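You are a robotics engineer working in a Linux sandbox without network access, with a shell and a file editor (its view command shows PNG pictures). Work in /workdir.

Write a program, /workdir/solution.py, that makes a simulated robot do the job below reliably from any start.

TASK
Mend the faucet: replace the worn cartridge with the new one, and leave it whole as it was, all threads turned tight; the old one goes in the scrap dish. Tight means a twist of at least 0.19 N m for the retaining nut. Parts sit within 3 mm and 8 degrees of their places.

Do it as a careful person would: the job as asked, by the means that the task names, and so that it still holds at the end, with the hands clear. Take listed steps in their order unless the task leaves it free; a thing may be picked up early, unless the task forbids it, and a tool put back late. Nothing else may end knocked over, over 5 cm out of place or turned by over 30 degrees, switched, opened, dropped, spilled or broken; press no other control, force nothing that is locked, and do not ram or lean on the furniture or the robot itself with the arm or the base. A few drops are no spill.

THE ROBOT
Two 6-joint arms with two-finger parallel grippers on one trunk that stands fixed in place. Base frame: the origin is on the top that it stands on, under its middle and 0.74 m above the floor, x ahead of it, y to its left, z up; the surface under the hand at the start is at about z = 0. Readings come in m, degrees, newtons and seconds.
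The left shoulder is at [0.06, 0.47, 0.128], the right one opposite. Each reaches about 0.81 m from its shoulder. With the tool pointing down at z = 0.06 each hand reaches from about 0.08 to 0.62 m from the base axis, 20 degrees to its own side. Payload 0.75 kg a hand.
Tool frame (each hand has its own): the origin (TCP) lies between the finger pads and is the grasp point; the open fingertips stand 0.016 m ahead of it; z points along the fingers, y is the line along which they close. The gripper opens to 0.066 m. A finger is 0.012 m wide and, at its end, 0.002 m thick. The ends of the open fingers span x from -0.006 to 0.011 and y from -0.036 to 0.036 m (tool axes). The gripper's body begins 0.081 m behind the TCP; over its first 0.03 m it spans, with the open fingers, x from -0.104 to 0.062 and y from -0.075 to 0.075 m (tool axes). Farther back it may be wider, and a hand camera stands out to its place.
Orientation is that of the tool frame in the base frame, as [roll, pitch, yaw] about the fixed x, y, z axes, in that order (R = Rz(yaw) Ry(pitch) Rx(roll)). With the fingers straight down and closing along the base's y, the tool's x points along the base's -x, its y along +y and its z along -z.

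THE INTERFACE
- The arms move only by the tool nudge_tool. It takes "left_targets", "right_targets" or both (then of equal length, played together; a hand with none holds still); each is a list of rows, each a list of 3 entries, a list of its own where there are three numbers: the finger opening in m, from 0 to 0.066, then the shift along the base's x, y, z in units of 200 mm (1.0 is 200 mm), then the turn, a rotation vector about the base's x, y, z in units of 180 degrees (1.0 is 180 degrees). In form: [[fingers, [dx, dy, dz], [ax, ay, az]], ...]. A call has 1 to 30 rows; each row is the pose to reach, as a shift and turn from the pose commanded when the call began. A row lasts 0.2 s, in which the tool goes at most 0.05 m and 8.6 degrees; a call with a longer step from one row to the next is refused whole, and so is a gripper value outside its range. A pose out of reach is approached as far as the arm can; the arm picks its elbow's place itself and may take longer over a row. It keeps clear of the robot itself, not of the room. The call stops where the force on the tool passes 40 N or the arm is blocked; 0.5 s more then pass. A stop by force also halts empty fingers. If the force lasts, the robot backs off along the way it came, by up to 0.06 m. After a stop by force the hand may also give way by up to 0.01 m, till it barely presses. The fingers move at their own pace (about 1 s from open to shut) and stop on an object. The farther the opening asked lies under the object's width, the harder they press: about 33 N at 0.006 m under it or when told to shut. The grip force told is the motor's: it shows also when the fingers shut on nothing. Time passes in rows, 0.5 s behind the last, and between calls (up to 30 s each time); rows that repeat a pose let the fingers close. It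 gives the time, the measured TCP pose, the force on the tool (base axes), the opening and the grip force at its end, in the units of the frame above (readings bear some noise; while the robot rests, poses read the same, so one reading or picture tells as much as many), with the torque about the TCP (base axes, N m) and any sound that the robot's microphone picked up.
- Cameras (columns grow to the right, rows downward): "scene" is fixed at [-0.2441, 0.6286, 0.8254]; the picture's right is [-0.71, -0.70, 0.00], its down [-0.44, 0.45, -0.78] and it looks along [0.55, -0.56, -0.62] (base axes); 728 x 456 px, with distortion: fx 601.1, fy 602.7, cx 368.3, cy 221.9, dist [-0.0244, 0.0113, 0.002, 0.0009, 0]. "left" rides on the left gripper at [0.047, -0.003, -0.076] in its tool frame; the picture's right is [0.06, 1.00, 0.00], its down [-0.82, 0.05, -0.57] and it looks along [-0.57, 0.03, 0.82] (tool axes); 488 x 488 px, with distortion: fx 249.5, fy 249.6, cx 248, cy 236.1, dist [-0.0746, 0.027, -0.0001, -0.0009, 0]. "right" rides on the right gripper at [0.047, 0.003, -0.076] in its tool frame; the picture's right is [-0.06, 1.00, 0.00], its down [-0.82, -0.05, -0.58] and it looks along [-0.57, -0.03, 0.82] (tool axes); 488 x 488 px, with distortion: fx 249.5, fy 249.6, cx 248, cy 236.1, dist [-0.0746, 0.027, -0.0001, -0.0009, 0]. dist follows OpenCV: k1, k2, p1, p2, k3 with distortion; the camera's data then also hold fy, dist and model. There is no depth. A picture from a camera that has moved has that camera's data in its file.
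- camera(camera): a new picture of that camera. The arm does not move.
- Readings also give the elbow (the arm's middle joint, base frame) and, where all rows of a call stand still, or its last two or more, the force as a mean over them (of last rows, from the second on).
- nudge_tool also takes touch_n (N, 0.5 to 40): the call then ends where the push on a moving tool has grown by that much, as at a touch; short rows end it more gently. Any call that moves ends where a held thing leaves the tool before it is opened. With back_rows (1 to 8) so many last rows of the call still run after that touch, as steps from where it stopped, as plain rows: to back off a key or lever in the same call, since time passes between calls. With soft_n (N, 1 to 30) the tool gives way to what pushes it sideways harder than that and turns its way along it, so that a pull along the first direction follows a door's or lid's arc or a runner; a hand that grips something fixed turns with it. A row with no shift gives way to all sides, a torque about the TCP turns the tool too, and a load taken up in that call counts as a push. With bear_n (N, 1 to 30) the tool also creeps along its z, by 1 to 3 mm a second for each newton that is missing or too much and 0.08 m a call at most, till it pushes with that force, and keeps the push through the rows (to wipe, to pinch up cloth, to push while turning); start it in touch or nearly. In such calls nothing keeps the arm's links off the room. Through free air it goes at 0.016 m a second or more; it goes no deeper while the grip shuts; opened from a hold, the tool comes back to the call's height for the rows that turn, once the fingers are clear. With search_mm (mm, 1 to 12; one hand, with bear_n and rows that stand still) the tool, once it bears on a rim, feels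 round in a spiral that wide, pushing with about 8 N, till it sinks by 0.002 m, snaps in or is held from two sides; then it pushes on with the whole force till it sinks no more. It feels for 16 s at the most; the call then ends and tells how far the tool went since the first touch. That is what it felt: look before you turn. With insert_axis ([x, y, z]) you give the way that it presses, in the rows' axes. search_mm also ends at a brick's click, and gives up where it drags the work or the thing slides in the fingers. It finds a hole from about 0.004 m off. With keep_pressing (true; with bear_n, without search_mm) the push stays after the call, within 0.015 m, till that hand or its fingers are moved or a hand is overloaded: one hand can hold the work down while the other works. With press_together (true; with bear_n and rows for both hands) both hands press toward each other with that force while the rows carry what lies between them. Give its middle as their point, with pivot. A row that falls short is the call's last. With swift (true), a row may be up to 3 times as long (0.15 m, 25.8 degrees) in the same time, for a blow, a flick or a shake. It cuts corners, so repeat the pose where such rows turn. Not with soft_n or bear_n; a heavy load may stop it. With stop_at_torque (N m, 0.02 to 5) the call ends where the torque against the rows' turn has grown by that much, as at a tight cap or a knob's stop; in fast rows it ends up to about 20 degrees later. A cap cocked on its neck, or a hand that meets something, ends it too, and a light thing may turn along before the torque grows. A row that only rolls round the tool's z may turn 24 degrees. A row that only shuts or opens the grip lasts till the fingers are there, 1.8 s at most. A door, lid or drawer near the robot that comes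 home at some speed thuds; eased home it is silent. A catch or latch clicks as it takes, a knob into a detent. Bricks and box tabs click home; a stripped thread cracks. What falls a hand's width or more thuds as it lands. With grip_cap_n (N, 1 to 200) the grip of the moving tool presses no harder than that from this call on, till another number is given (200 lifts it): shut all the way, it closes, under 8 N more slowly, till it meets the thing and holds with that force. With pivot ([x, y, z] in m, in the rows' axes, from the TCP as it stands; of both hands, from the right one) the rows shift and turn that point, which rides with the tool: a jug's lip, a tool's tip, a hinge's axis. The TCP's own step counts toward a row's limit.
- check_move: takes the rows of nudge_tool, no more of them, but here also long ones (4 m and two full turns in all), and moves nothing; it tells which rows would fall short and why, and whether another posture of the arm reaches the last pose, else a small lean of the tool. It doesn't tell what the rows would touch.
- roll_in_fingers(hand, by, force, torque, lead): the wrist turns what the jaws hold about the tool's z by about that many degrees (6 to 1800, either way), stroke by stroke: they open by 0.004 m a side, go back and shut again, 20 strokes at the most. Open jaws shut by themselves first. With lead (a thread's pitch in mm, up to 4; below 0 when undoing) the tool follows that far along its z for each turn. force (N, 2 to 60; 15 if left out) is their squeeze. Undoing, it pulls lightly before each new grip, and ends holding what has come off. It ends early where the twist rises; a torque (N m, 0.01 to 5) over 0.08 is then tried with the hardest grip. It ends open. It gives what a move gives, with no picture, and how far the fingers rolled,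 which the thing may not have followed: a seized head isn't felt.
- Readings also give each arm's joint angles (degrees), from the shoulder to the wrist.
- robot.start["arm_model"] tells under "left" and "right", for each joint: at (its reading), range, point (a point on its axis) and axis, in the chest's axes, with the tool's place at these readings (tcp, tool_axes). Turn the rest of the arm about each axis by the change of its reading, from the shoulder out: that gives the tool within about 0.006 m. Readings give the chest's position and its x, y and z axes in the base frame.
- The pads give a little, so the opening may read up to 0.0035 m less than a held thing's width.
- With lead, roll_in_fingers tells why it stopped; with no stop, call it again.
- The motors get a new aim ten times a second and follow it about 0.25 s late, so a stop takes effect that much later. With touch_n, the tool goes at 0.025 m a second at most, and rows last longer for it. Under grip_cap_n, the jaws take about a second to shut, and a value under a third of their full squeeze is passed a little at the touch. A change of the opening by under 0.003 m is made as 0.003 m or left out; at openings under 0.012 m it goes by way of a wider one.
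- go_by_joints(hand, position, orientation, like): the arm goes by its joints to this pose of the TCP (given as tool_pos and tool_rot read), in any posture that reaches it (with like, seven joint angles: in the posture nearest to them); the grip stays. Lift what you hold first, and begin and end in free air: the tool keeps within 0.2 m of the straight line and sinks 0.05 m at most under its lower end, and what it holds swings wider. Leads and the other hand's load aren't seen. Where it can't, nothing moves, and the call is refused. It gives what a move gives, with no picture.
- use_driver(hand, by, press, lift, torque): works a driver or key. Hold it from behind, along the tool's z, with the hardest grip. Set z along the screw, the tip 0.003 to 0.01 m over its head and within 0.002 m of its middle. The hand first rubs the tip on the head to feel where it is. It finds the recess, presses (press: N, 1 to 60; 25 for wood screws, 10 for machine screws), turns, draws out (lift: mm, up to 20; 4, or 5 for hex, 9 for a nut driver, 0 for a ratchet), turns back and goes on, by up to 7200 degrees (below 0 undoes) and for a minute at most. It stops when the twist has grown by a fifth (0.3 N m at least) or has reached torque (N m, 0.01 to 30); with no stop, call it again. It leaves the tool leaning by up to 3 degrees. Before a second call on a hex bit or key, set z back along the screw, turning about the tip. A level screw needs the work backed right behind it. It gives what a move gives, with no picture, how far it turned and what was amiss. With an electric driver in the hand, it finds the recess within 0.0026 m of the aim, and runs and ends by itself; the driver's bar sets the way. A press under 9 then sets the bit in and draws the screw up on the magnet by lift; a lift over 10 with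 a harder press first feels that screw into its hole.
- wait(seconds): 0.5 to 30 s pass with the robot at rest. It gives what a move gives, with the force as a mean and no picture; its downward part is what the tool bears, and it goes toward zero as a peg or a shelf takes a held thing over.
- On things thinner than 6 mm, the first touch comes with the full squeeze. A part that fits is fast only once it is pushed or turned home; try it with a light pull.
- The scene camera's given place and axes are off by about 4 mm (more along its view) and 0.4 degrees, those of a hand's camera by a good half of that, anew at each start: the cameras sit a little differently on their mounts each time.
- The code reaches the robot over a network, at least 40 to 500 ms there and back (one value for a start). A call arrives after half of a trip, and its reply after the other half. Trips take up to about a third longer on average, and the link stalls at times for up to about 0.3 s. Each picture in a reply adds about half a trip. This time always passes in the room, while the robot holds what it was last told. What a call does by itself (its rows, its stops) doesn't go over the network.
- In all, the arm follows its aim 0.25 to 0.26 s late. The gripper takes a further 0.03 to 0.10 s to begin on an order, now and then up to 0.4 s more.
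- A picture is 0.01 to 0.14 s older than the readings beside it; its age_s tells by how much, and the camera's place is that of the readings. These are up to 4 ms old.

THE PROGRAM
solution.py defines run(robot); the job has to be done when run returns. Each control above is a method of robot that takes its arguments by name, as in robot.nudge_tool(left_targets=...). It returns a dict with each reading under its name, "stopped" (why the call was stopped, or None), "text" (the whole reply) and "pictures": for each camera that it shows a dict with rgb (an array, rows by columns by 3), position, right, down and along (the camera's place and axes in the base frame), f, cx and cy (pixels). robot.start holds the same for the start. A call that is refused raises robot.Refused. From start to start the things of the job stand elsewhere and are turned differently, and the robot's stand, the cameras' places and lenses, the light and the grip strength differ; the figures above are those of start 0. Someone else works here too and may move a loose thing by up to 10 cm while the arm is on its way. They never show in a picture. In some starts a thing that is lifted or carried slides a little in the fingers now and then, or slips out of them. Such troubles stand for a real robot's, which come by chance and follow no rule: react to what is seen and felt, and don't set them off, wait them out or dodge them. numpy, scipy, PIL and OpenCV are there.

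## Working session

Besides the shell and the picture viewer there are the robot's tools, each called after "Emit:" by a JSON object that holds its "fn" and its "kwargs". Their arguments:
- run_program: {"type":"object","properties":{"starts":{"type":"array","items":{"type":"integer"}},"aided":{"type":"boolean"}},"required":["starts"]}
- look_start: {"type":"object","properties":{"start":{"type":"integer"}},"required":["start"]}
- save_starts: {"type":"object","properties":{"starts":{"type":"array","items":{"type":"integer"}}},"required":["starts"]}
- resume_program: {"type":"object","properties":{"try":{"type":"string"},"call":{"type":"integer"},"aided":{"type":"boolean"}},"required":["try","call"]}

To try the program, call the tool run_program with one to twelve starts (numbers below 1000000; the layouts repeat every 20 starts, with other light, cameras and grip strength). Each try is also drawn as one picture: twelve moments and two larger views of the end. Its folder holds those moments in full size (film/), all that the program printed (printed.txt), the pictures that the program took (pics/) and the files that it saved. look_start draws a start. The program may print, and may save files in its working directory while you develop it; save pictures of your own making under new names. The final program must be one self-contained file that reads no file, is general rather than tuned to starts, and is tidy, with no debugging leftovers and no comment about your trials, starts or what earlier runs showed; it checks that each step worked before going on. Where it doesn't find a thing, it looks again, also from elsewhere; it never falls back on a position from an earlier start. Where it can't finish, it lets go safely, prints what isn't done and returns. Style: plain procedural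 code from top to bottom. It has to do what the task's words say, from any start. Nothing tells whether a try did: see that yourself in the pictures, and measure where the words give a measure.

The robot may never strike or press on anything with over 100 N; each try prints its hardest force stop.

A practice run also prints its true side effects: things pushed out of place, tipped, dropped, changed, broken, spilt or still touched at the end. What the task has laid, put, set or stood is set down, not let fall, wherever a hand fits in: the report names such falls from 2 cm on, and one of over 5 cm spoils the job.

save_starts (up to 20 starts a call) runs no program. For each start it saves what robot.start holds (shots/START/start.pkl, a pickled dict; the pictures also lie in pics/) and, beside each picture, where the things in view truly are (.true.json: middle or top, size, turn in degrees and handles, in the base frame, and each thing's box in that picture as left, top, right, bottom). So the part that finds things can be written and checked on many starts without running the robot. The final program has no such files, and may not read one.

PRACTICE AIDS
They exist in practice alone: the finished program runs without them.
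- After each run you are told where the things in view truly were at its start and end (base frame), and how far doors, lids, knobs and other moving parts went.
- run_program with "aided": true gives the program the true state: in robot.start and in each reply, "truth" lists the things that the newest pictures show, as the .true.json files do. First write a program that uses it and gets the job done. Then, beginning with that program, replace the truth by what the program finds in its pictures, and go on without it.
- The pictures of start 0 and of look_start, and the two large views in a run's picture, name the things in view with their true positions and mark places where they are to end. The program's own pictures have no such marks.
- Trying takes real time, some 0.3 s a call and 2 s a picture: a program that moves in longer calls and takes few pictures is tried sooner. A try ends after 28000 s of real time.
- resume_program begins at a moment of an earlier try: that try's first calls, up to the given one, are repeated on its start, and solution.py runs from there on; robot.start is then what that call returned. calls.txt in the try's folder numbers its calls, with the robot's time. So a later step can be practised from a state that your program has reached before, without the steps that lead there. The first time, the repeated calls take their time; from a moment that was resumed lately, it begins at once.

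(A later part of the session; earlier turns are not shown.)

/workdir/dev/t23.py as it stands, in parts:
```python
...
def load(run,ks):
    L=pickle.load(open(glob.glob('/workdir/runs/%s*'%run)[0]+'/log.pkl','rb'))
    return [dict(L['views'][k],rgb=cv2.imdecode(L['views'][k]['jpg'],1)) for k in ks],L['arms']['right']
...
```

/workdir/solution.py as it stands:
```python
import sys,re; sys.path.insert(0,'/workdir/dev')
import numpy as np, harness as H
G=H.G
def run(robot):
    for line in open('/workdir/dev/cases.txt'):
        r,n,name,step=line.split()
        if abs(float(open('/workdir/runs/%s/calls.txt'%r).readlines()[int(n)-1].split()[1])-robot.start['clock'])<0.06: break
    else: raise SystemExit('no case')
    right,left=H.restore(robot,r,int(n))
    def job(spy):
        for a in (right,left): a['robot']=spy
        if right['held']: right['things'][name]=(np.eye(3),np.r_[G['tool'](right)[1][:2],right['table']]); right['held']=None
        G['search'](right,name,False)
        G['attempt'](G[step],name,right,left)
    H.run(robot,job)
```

Emit:
{"fn": "resume_program", "kwargs": {"try": "073_start191", "call": 356, "aided": true}}

```text
start 191: the program ran to its end; ended at 810 s after 60 calls; force stops 0; side effects: none; picture: runs/074_start191/film.png
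truly, at the start (base frame, m): faucet body middle [0.207, -0.074, 0.065], turned -49.0 degrees; new cartridge middle [0.283, 0.156, 0.042], turned -77.0 degrees; chrome shroud middle [0.24, -0.112, 0.143], turned -49.0 degrees; faucet handle middle [0.221, -0.09, 0.189], turned -49.0 degrees; scrap dish top [0.29, -0.37, 0.004], turned -73.0 degrees; scrap dish middle [0.29, -0.37, 0.014], turned -73.0 degrees; faucet leaflet middle [0.499, -0.075, 0.133], turned -88.0 degrees
truly, at the end (base frame, m): faucet body middle [0.207, -0.075, 0.065], turned -49.0 degrees; new cartridge middle [0.283, 0.156, 0.042], turned -77.0 degrees; pressure ring middle [0.313, -0.253, 0.004], turned 130.0 degrees; chrome shroud middle [0.458, -0.384, 0.017], turned 133.0 degrees; retaining nut middle [0.177, -0.279, 0.017], turned -17.0 degrees; faucet handle middle [0.107, -0.207, 0.019], turned 13.0 degrees; worn cartridge middle [0.294, -0.37, 0.046], turned -157.0 degrees; scrap dish top [0.29, -0.37, 0.004], turned -73.0 degrees; scrap dish middle [0.29, -0.37, 0.014], turned -73.0 degrees; faucet leaflet middle [0.499, -0.075, 0.133], turned -88.0 degrees
calls 416 real 122 s
```

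```bash
cd /workdir; cp -r dev/src dev/src_v11; cat dev/src/*.py > solution.py; python -c "import solution"; wc -l solution.py
```

```text
1395 solution.py
```

Emit:
{"fn": "run_program", "kwargs": {"starts": [306,307,308,309,310,311]}}

```text
start 306: the program ran to its end; ended at 746 s after 429 calls; force stops 0; side effects: none; picture: runs/075_start306/film.png
truly, at the start (base frame, m): faucet body middle [0.164, -0.033, 0.065], turned -105.0 degrees; new cartridge middle [0.307, 0.22, 0.042], turned -75.0 degrees; chrome shroud middle [0.151, -0.081, 0.143], turned -105.0 degrees; faucet handle middle [0.158, -0.053, 0.189], turned -105.0 degrees; worn cartridge middle [0.151, -0.081, 0.147], turned -105.0 degrees; scrap dish top [0.312, -0.345, 0.004], turned -109.0 degrees; scrap dish middle [0.312, -0.345, 0.014], turned -109.0 degrees
truly, at the end (base frame, m): faucet body middle [0.164, -0.033, 0.065], turned -105.0 degrees; new cartridge middle [0.151, -0.082, 0.147], turned -105.0 degrees; chrome shroud middle [0.151, -0.082, 0.143], turned -104.0 degrees; retaining nut middle [0.151, -0.081, 0.14], turned -108.0 degrees; faucet handle middle [0.159, -0.053, 0.189], turned -105.0 degrees; worn cartridge middle [0.314, -0.345, 0.046], turned -154.0 degrees; scrap dish top [0.312, -0.345, 0.004], turned -109.0 degrees; scrap dish middle [0.312, -0.345, 0.014], turned -109.0 degrees
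The faucet is mended.

start 307: the program ran to its end; ended at 790 s after 446 calls; force stops 0; side effects: none; picture: runs/075_start307/film.png
truly, at the start (base frame, m): faucet body middle [0.203, 0.03, 0.065], turned -72.0 degrees; new cartridge middle [0.238, 0.203, 0.042], turned -81.0 degrees; chrome shroud middle [0.218, -0.018, 0.143], turned -72.0 degrees; faucet handle middle [0.209, 0.009, 0.189], turned -72.0 degrees; scrap dish top [0.284, -0.336, 0.004], turned -87.0 degrees; scrap dish middle [0.284, -0.336, 0.014], turned -87.0 degrees; faucet leaflet middle [0.505, -0.026, 0.133], turned -86.0 degrees
truly, at the end (base frame, m): faucet body middle [0.203, 0.03, 0.065], turned -72.0 degrees; new cartridge middle [0.219, -0.018, 0.147], turned -73.0 degrees; chrome shroud middle [0.218, -0.018, 0.143], turned -80.0 degrees; retaining nut middle [0.218, -0.018, 0.14], turned -15.0 degrees; faucet handle middle [0.21, 0.01, 0.189], turned -73.0 degrees; worn cartridge middle [0.286, -0.335, 0.046], turned -149.0 degrees; scrap dish top [0.284, -0.336, 0.004], turned -87.0 degrees; scrap dish middle [0.284, -0.336, 0.014], turned -87.0 degrees
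Mishap: the cartridge slipped in the fingers.
The faucet is mended.

start 308: the program ran to its end; ended at 742 s after 424 calls; force stops 0; side effects: none; picture: runs/075_start308/film.png
truly, at the start (base frame, m): faucet body middle [0.205, -0.01, 0.065], turned -115.0 degrees; new cartridge middle [0.262, 0.234, 0.042], turned -96.0 degrees; chrome shroud middle [0.184, -0.055, 0.143], turned -115.0 degrees; faucet handle middle [0.196, -0.029, 0.189], turned -115.0 degrees; worn cartridge middle [0.184, -0.055, 0.147], turned -115.0 degrees; scrap dish top [0.3, -0.323, 0.004], turned -123.0 degrees; scrap dish middle [0.3, -0.323, 0.014], turned -123.0 degrees
truly, at the end (base frame, m): faucet body middle [0.205, -0.01, 0.065], turned -115.0 degrees; new cartridge middle [0.183, -0.056, 0.147], turned -116.0 degrees; pressure ring middle [0.183, -0.056, 0.149], turned -116.0 degrees; chrome shroud middle [0.184, -0.055, 0.143], turned -115.0 degrees; faucet handle middle [0.197, -0.03, 0.189], turned -116.0 degrees; worn cartridge middle [0.302, -0.324, 0.046], turned -149.0 degrees; scrap dish top [0.3, -0.323, 0.004], turned -123.0 degrees; scrap dish middle [0.3, -0.323, 0.014], turned -123.0 degrees
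The faucet is mended.

start 309: the program ran to its end; ended at 767 s after 452 calls; force stops 0; side effects: none; picture: runs/075_start309/film.png
truly, at the start (base frame, m): faucet body middle [0.175, -0.061, 0.065], turned -108.0 degrees; new cartridge middle [0.208, 0.238, 0.042], turned -62.0 degrees; chrome shroud middle [0.16, -0.109, 0.143], turned -108.0 degrees; faucet handle middle [0.169, -0.081, 0.189], turned -108.0 degrees; worn cartridge middle [0.16, -0.109, 0.147], turned -108.0 degrees; scrap dish top [0.242, -0.327, 0.004], turned -64.0 degrees; scrap dish middle [0.242, -0.327, 0.014], turned -64.0 degrees; faucet leaflet middle [0.437, -0.009, 0.133], turned -90.0 degrees
truly, at the end (base frame, m): faucet body middle [0.175, -0.061, 0.065], turned -108.0 degrees; new cartridge middle [0.16, -0.109, 0.147], turned -107.0 degrees; chrome shroud middle [0.16, -0.108, 0.143], turned -107.0 degrees; faucet handle middle [0.169, -0.082, 0.189], turned -109.0 degrees; worn cartridge middle [0.247, -0.327, 0.046], turned -142.0 degrees; scrap dish top [0.242, -0.327, 0.004], turned -63.0 degrees; scrap dish middle [0.242, -0.327, 0.014], turned -63.0 degrees
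Mishap: the ring doesn't go onto its seat.
The faucet is mended.

start 310: the program ran to its end; ended at 939 s after 438 calls; force stops 0; side effects: none; picture: runs/075_start310/film.png
truly, at the start (base frame, m): faucet body middle [0.214, -0.06, 0.065], turned -58.0 degrees; new cartridge middle [0.244, 0.16, 0.042], turned -89.0 degrees; chrome shroud middle [0.241, -0.103, 0.143], turned -58.0 degrees; faucet handle middle [0.225, -0.078, 0.189], turned -58.0 degrees; scrap dish top [0.261, -0.351, 0.004], turned -94.0 degrees; scrap dish middle [0.261, -0.351, 0.014], turned -94.0 degrees
truly, at the end (base frame, m): faucet body middle [0.214, -0.06, 0.065], turned -58.0 degrees; new cartridge middle [0.241, -0.103, 0.147], turned -58.0 degrees; chrome shroud middle [0.241, -0.103, 0.143], turned -58.0 degrees; faucet handle middle [0.226, -0.078, 0.189], turned -59.0 degrees; worn cartridge middle [0.263, -0.352, 0.046], turned -150.0 degrees; scrap dish top [0.261, -0.351, 0.004], turned -94.0 degrees; scrap dish middle [0.261, -0.351, 0.014], turned -94.0 degrees; faucet leaflet middle [0.485, -0.092, 0.133], turned -97.0 degrees
The faucet is mended.

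start 311: the program ran to its end; ended at 1517 s after 658 calls; force stops 0; side effects: none; picture: runs/075_start311/film.png
truly, at the start (base frame, m): faucet body middle [0.207, -0.074, 0.065], turned -49.0 degrees; new cartridge middle [0.283, 0.156, 0.042], turned -77.0 degrees; chrome shroud middle [0.24, -0.112, 0.143], turned -49.0 degrees; faucet handle middle [0.221, -0.09, 0.189], turned -49.0 degrees; worn cartridge middle [0.24, -0.112, 0.147], turned -49.0 degrees; scrap dish top [0.29, -0.37, 0.004], turned -73.0 degrees; scrap dish middle [0.29, -0.37, 0.014], turned -73.0 degrees; faucet leaflet middle [0.499, -0.075, 0.133], turned -88.0 degrees
truly, at the end (base frame, m): faucet body middle [0.207, -0.074, 0.065], turned -49.0 degrees; new cartridge middle [0.24, -0.112, 0.147], turned -49.0 degrees; chrome shroud middle [0.24, -0.112, 0.143], turned -49.0 degrees; retaining nut middle [0.24, -0.112, 0.14], turned 8.0 degrees; faucet handle middle [0.221, -0.09, 0.189], turned -48.0 degrees; worn cartridge middle [0.292, -0.37, 0.046], turned -157.0 degrees; scrap dish top [0.29, -0.37, 0.004], turned -73.0 degrees; scrap dish middle [0.29, -0.37, 0.014], turned -73.0 degrees; faucet leaflet middle [0.499, -0.075, 0.133], turned -88.0 degrees
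Mishap: there is no room to take the handle.
Mishap: the handle slipped in the fingers.
Mishap: the right arm was stopped (it falls short).
Mishap: the right arm was stopped (it falls short).
The faucet is mended.
```

View /workdir/runs/075_start311/film.png

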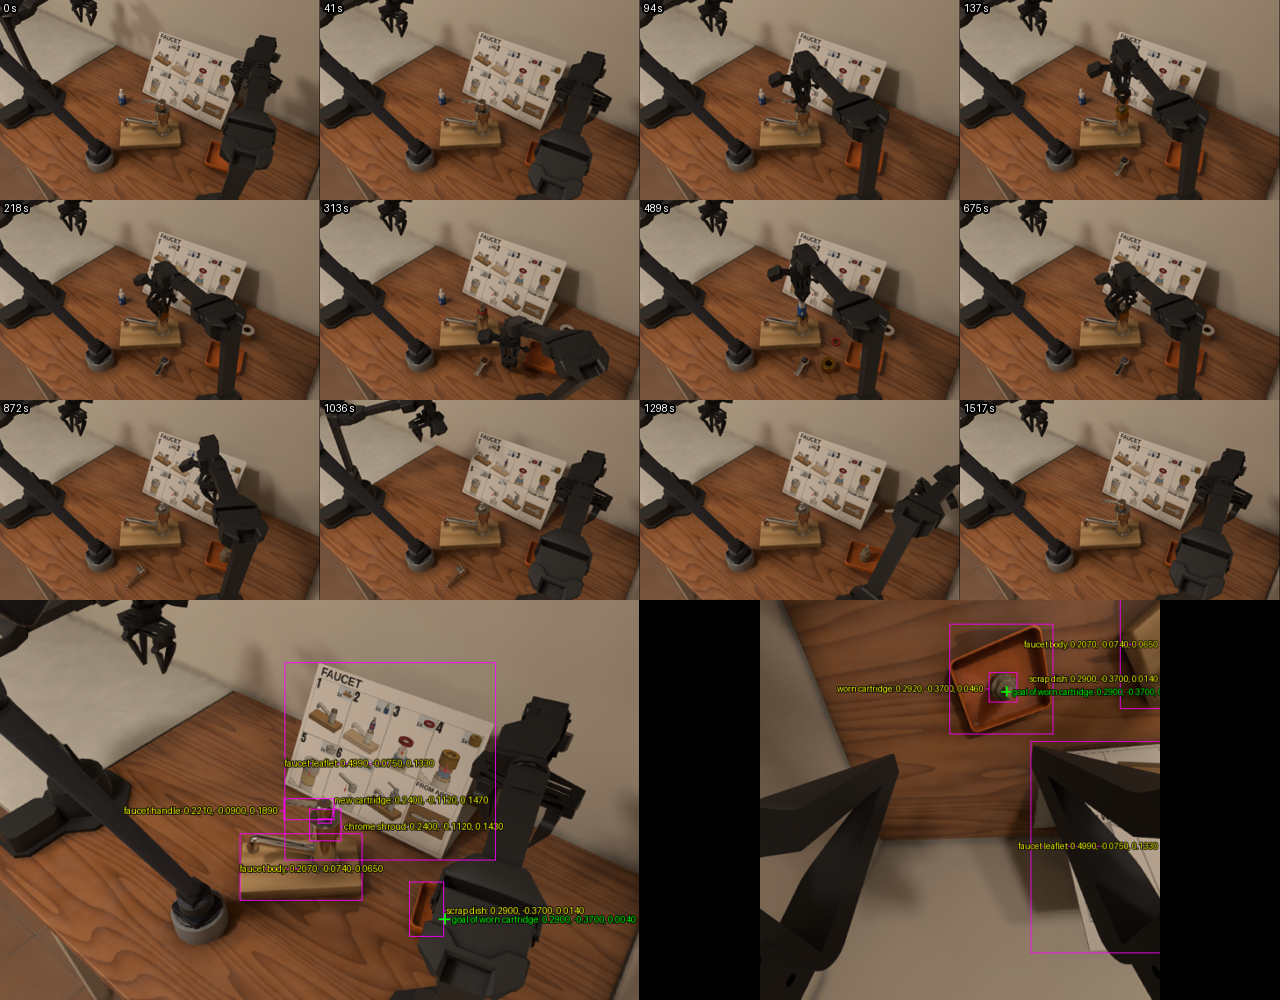

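```bash
cd /workdir; ls runs/075_start311 runs/075_start311/pics | head -30; ls runs/075_start311/pics | wc -l; grep -v "nudge_tool$\|camera$" runs/075_start311/calls.txt | head -30; cat runs/075_start311/printed.txt; cat dev/rebuild.py dev/sheet.py
```

```text
runs/075_start311:
calls.txt
film
film.png
pics
printed.txt
solution.py

runs/075_start311/pics:
000_left.json
000_left.png
000_right.json
000_right.png
000_scene.json
000_scene.png
003_right.json
003_right.png
006_right.json
006_right.png
008_right.json
008_right.png
010_right.json
010_right.png
013_right.json
013_right.png
016_right.json
016_right.png
018_right.json
018_right.png
021_right.json
284
Mishap: there is no room to take the handle.
Mishap: the handle slipped in the fingers.
Mishap: the right arm was stopped (it falls short).
Mishap: the right arm was stopped (it falls short).
The faucet is mended.
"""Rebuilds the arms' state for a run without a log, from its survey pictures."""
import sys,pickle,glob,json; sys.path.insert(0,'/workdir/dev')
import numpy as np, cv2
G={}
for _f in sorted(glob.glob('/workdir/dev/src/*.py')): exec(compile(open(_f).read(),_f,'exec'),G)
def view(arm,f):
    p=json.load(open(f[:-3]+'json')); p['rgb']=cv2.imread(f)[...,::-1].copy()
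    pose=G['chain'](G['camera_pose'](p),G['undo'](arm['camera']))
    q=G['solve'](dict(arm,offset=np.zeros(6)),pose)
    class R:
        def camera(s,camera): return dict(pictures={camera:p})
    return G['look'](dict(arm,robot=R(),q=q))
def build(run,start):
    class R: pass
    R.start=pickle.load(open('/workdir/shots/%d/start.pkl'%start,'rb'))
    right,left=G['make_arm'](R,'right'),G['make_arm'](R,'left')
    files={h:sorted(glob.glob('/workdir/runs/%s/pics/*_%s.png'%(run,h)))[1:] for h in ('right','left')}
    views={a['hand']:iter([view(a,f) for f in files[a['hand']][:10]]) for a in (right,left)}
    look,swing=G['look'],G['swing']; G['look']=lambda a:next(views[a['hand']]); G['swing']=lambda *a:None
    G['look_around'](right,left); G['look'],G['swing']=look,swing
    for a in (right,left): a['robot']=None
    return right,left
if __name__=='__main__':
    arms=build(sys.argv[1],int(sys.argv[2])); pickle.dump(arms,open('/workdir/dev/arms_%s.pkl'%sys.argv[2],'wb'))
    for k,p in arms[0]['things'].items(): print(k,p[1].round(4),round(G['yaw_of'](p[0]),1))
    print(np.degrees(arms[0]['offset']))
import sys, cv2, numpy as np, glob
run=sys.argv[1]; ims=[]
for n in sys.argv[2:]:
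    f=glob.glob('/workdir/runs/%s/pics/%03d_*.png'%(run,int(n)))[0]
    im=cv2.resize(cv2.imread(f),(400,400)); cv2.putText(im,n,(4,16),0,0.6,(0,255,255),2); ims.append(im)
while len(ims)%4: ims.append(0*ims[0])
cv2.imwrite('/workdir/v/a.png',np.vstack([np.hstack(ims[i:i+4]) for i in range(0,len(ims),4)]))
```

```bash
cd /workdir; python - <<'E'
import glob,json,numpy as np
np.set_printoptions(precision=0,suppress=True)
calls=open('runs/075_start311/calls.txt').readlines()
for f in sorted(glob.glob('runs/075_start311/pics/*.json')):
    n=int(f.split('/')[-1][:3])
    if n<400: continue
    p=json.load(open(f)); 
    print(n,f.split('_')[-1][:-5],calls[n-1].split()[1],np.array(p['position'])*1000,np.array(p['along'])*100)
E
```

```text
406 right 871.5 [ 424. -349.   98.] [ 38. -43. -82.]
410 right 876.4 [ 246. -118.  309.] [-39.  40. -83.]
424 right 924.7 [ 275. -147.  298.] [-39.  38. -84.]
427 right 928.6 [ 187. -190.  151.] [-55. -18. -81.]
428 right 931.3 [ 187. -190.  151.] [-55. -18. -81.]
431 right 934.4 [ 253. -258.  356.] [-47.  30. -83.]
433 right 937.8 [ 193. -284.  358.] [ 25.  49. -84.]
435 right 941.5 [  53. -160.  353.] [ 53. -28. -80.]
436 right 941.9 [  52. -158.  355.] [ 53. -27. -80.]
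440 right 980.2 [ 250. -367.  352.] [ 36. -23. -91.]
442 right 981.6 [ 215. -290.  345.] [ 53.  18. -83.]
444 right 984.8 [ 251. -184.  344.] [ 57.  -2. -82.]
447 right 989.5 [214. -75. 326.] [ 70.  10. -71.]
449 right 991.2 [164. -96. 342.] [ 22.  38. -90.]
451 right 994.4 [ 193. -203.  328.] [ -1.  69. -73.]
453 right 997.1 [ 326. -126.  343.] [-34.  24. -91.]
456 right 1003.2 [ 345. -297.  336.] [ -8.  30. -95.]
461 right 1041.6 [ 343. -298.  337.] [ -8.  30. -95.]
464 right 1054.3 [ 171. -196.  356.] [-52.  19. -83.]
466 right 1056.2 [ 192. -272.  358.] [ 13.  52. -84.]
468 right 1058.9 [ -15. -133.  354.] [ 58. -16. -80.]
469 right 1060.5 [ -16. -132.  355.] [ 58. -16. -80.]
473 right 1070.3 [ 250. -367.  351.] [ 36. -23. -91.]
475 right 1076.5 [ 215. -290.  344.] [ 53.  18. -83.]
477 right 1079.5 [ 252. -183.  343.] [ 57.  -2. -82.]
480 right 1083.2 [213. -73. 323.] [ 70.  10. -71.]
482 right 1087.4 [164. -95. 342.] [ 22.  37. -90.]
484 right 1090.3 [ 193. -204.  328.] [ -1.  69. -72.]
486 right 1096.0 [ 329. -126.  345.] [-34.  24. -91.]
489 right 1100.4 [ 344. -298.  336.] [ -8.  30. -95.]
493 left 1143.3 [254. 419. 356.] [ 58.   3. -82.]
496 left 1147.6 [254. 362. 353.] [ 37.  24. -90.]
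498 left 1149.6 [217. 282. 347.] [ 55. -17. -82.]
500 left 1152.9 [253. 177. 347.] [ 58.   2. -81.]
503 left 1162.3 [213.  66. 325.] [ 71. -10. -70.]
505 left 1172.0 [163.  89. 342.] [ 25. -38. -89.]
507 left 1175.6 [190. 198. 328.] [  3. -71. -71.]
509 left 1178.2 [326. 123. 347.] [-30. -29. -91.]
512 left 1182.8 [344. 294. 335.] [ -3. -34. -94.]
520 right 1201.0 [  72. -128.  153.] [ -8. -38. -92.]
523 right 1229.9 [  72. -128.  103.] [ -7. -37. -92.]
526 right 1234.9 [  71. -129.   97.] [ -8. -37. -92.]
539 right 1262.9 [ 187. -294.   91.] [-80.  60.  -5.]
543 right 1270.1 [ 264. -255.  354.] [-51.  24. -83.]
545 right 1278.0 [ 188. -294.  358.] [ 18.  51. -84.]
547 right 1279.8 [  88. -176.  354.] [ 55. -22. -80.]
550 right 1283.7 [ 109. -233.  157.] [-21.  26. -94.]
553 right 1288.6 [ 110. -233.  106.] [-23.  24. -94.]
558 right 1306.2 [ 108. -231.  102.] [-23.  24. -94.]
572 right 1334.4 [ 417. -346.   92.] [ 57. -82.  -4.]
575 right 1339.0 [ 453. -538.  357.] [ 13.  54. -83.]
577 right 1342.0 [ 384. -433.  357.] [ 55.  -7. -83.]
579 right 1346.8 [ 488. -346.  355.] [ -8. -59. -80.]
583 right 1351.3 [ 551. -449.  145.] [-56. -42. -72.]
586 right 1355.5 [ 550. -450.   88.] [-54. -44. -72.]
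588 right 1357.8 [ 549. -449.   88.] [-54. -44. -72.]
605 right 1390.7 [ 460. -431.  153.] [  -3.   -1. -100.]
608 right 1395.9 [ 462. -432.  111.] [  -2.   -0. -100.]
612 right 1406.6 [ 461. -432.  112.] [  -2.   -0. -100.]
618 right 1448.7 [ 449. -440.  223.] [-50.  87.  -4.]
623 right 1456.7 [ 480. -443.  100.] [33. 94.  7.]
628 right 1468.6 [ 496. -479.   88.] [-63.  77.  11.]
639 right 1483.8 [ 483. -453.  111.] [-64.  68. -35.]
642 right 1488.7 [ 497. -457.   61.] [-71.  61. -36.]
647 right 1497.4 [ 496. -454.   57.] [-72.  60. -35.]Traceback (most recent call last):
  File "<stdin>", line 8, in <module>
IndexError: list index out of range
```

```bash
cd /workdir; ls runs/075_start311/pics/*.png | tail -8; tail -3 runs/075_start311/calls.txt; python dev/sheet.py 075_start311 427 431 433 435 520 526 539 547 553 572 577 586 608 618 623 628
```

```text
runs/075_start311/pics/671_right.png
runs/075_start311/pics/673_right.png
runs/075_start311/pics/676_right.png
runs/075_start311/pics/681_right.png
runs/075_start311/pics/684_right.png
runs/075_start311/pics/686_right.png
runs/075_start311/pics/690_right.png
runs/075_start311/pics/710_right.png
656 1510.3 s nudge_tool
657 1511.7 s nudge_tool
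658 1516.6 s nudge_tool
```

View /workdir/v/a.png

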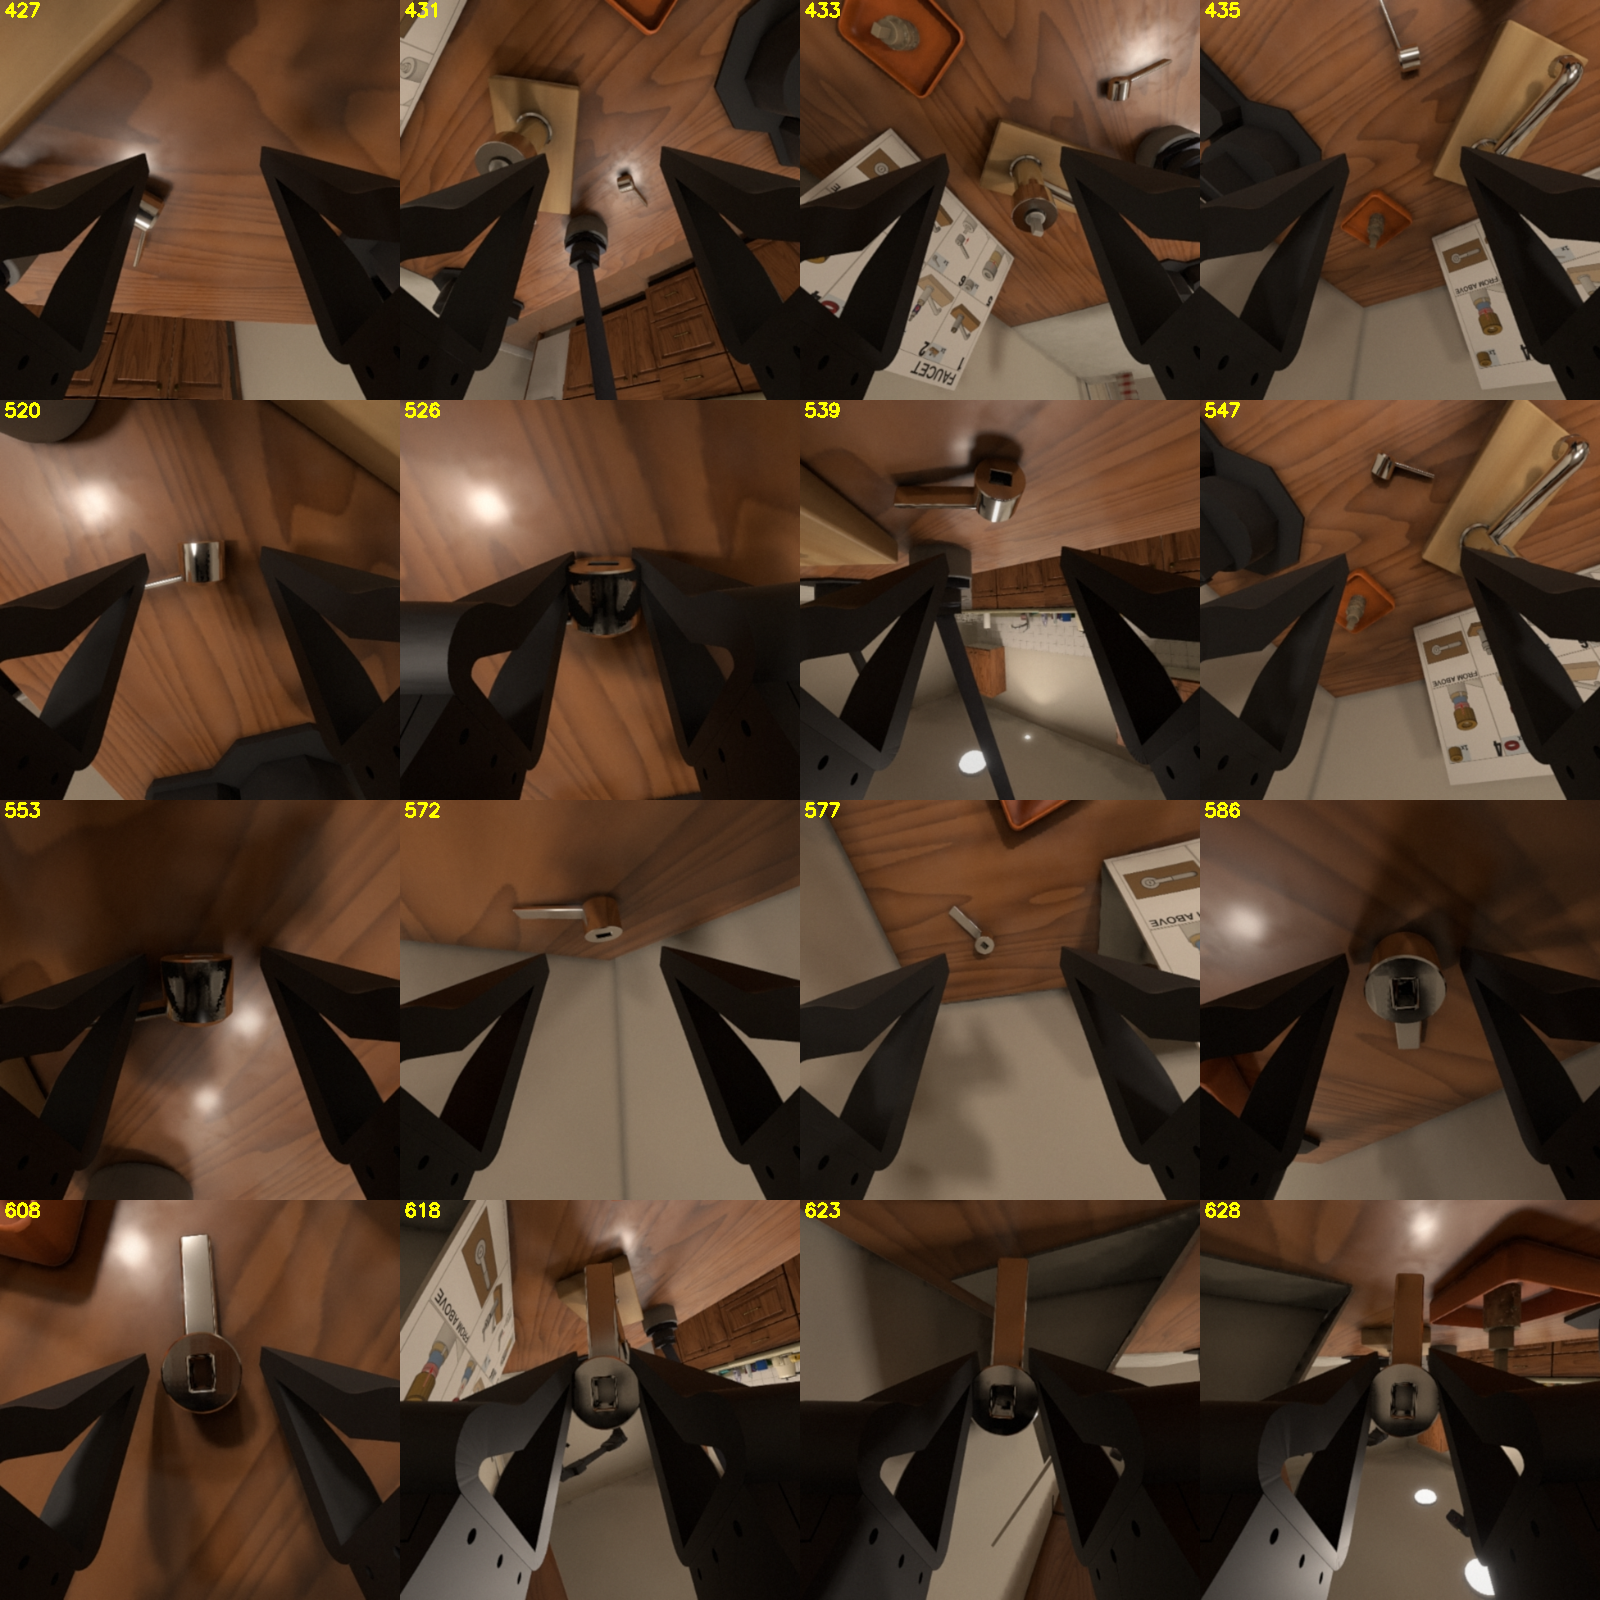

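```bash
cd /workdir; python - <<'E'
import glob,json,numpy as np
np.set_printoptions(precision=0,suppress=True)
calls=[l.split() for l in open('runs/075_start311/calls.txt') if 'camera' in l]
fs=sorted(glob.glob('runs/075_start311/pics/*.json'))[3:]
print(len(calls),len(fs))
for c,f in zip(calls,fs):
    n=int(f.split('/')[-1][:3])
    if n<80 or 430<n<600: continue
    p=json.load(open(f)); 
    print(n,c[0],c[1],f.split('_')[-1][:-5],np.array(p['position'])*1000,np.array(p['along'])*100)
E
```

```text
139 139
81 64 116.6 right [ 185. -190.  151.] [-56. -18. -81.]
85 67 122.8 right [ 275. -147.  303.] [-39.  39. -84.]
89 70 127.5 right [ 275. -145.  226.] [-39.  39. -83.]
93 74 132.6 right [ 274. -146.  225.] [-40.  38. -83.]
96 76 137.2 right [ 274. -146.  305.] [-40.  38. -83.]
109 87 160.2 right [ 423. -350.  143.] [ 39. -43. -82.]
113 90 169.5 right [ 273. -146.  301.] [-39.  39. -83.]
117 93 174.3 right [ 275. -148.  223.] [-39.  39. -83.]
172 139 301.0 right [ 250. -159.  233.] [ -9.  53. -84.]
174 141 305.2 right [ 250. -158.  304.] [ -9.  52. -85.]
186 152 324.2 right [ 205. -323.  148.] [-29.  47. -84.]
190 155 329.9 right [ 274. -147.  301.] [-39.  39. -83.]
193 158 334.3 right [ 274. -146.  238.] [-39.  39. -83.]
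198 163 340.9 right [ 275. -146.  237.] [-39.  39. -83.]
200 165 344.8 right [ 274. -145.  301.] [-40.  39. -83.]
213 177 368.6 right [ 285. -197.  120.] [ 15. -58. -80.]
218 181 380.1 right [ 273. -146.  302.] [-39.  39. -84.]
221 184 384.0 right [ 274. -146.  259.] [-39.  39. -83.]
226 189 390.6 right [ 274. -147.  260.] [-39.  39. -84.]
232 194 400.5 right [ 252. -389.  280.] [ 50.  21. -84.]
243 204 415.2 right [ 252. -391.  200.] [ 51.  23. -83.]
248 209 426.3 left [250. 232. 156.] [ 36. -87. -34.]
251 212 430.6 left [259. 234.  94.] [ 29. -90. -34.]
255 216 436.0 left [262. 234.  97.] [ 24. -91. -34.]
271 230 467.6 right [290. -28. 200.] [ -3.  55. -83.]
274 233 471.6 right [291. -28. 156.] [ -6.  54. -84.]
278 237 476.8 right [292. -28. 156.] [ -6.  54. -84.]
282 241 483.9 right [ 249. -115.  307.] [-38.  40. -84.]
299 257 507.7 right [ 275. -146.  300.] [-38.  39. -84.]
303 260 517.4 right [ 266. -208.  121.] [ 40. -43. -81.]
306 263 520.9 right [ 264. -208.   91.] [ 41. -42. -81.]
308 265 523.5 right [ 264. -208.   90.] [ 41. -42. -81.]
313 270 537.1 right [ 250. -113.  303.] [-54.  14. -83.]
328 284 559.8 right [ 290. -124.  297.] [-55.  14. -83.]
331 287 565.5 right [ 224. -301.  146.] [-52.  22. -83.]
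334 290 569.5 right [ 222. -302.   98.] [-52.  22. -82.]
336 292 572.1 right [ 222. -302.   98.] [-52.  22. -82.]
341 296 580.5 right [ 248. -115.  308.] [-39.  39. -84.]
392 344 710.6 right [202. -88. 295.] [ 50. -33. -80.]
396 347 717.5 right [ 426. -349.  146.] [ 39. -43. -82.]
399 350 721.6 right [ 425. -349.   95.] [ 38. -43. -82.]
406 357 730.8 right [ 424. -349.   98.] [ 38. -43. -82.]
410 361 742.6 right [ 246. -118.  309.] [-39.  40. -83.]
424 374 764.3 right [ 275. -147.  298.] [-39.  38. -84.]
427 377 770.5 right [ 187. -190.  151.] [-55. -18. -81.]
428 378 771.2 right [ 187. -190.  151.] [-55. -18. -81.]
605 547 1279.8 right [ 460. -431.  153.] [  -3.   -1. -100.]
608 550 1283.7 right [ 462. -432.  111.] [  -2.   -0. -100.]
612 554 1289.0 right [ 461. -432.  112.] [  -2.   -0. -100.]
618 559 1306.6 right [ 449. -440.  223.] [-50.  87.  -4.]
623 564 1317.0 right [ 480. -443.  100.] [33. 94.  7.]
628 569 1328.3 right [ 496. -479.   88.] [-63.  77.  11.]
639 580 1347.2 right [ 483. -453.  111.] [-64.  68. -35.]
642 583 1351.3 right [ 497. -457.   61.] [-71.  61. -36.]
647 588 1357.8 right [ 496. -454.   57.] [-72.  60. -35.]
668 608 1395.9 right [ 499. -473.   80.] [-68.  73.   1.]
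671 611 1403.0 right [ 423. -497.  358.] [  7.  56. -83.]
673 613 1407.0 right [ 342. -404.  360.] [ 56.  -2. -83.]
676 616 1412.6 right [ 439. -306.  352.] [ -1. -60. -80.]
681 620 1452.2 right [ 468. -445.  152.] [-37.  44. -82.]
684 623 1456.7 right [ 469. -445.   94.] [-38.  43. -82.]
686 625 1459.3 right [ 468. -444.   93.] [-38.  44. -82.]
690 629 1469.0 right [ 246. -117.  305.] [-38.  39. -84.]
710 649 1500.7 right [ 274. -148.  320.] [-40.  38. -83.]
```

```bash
cd /workdir; python dev/sheet.py 075_start311 81 331 341 392 410 424 427 431 612 618 623 628 639 647 668 673
```

```text
(no output)
```

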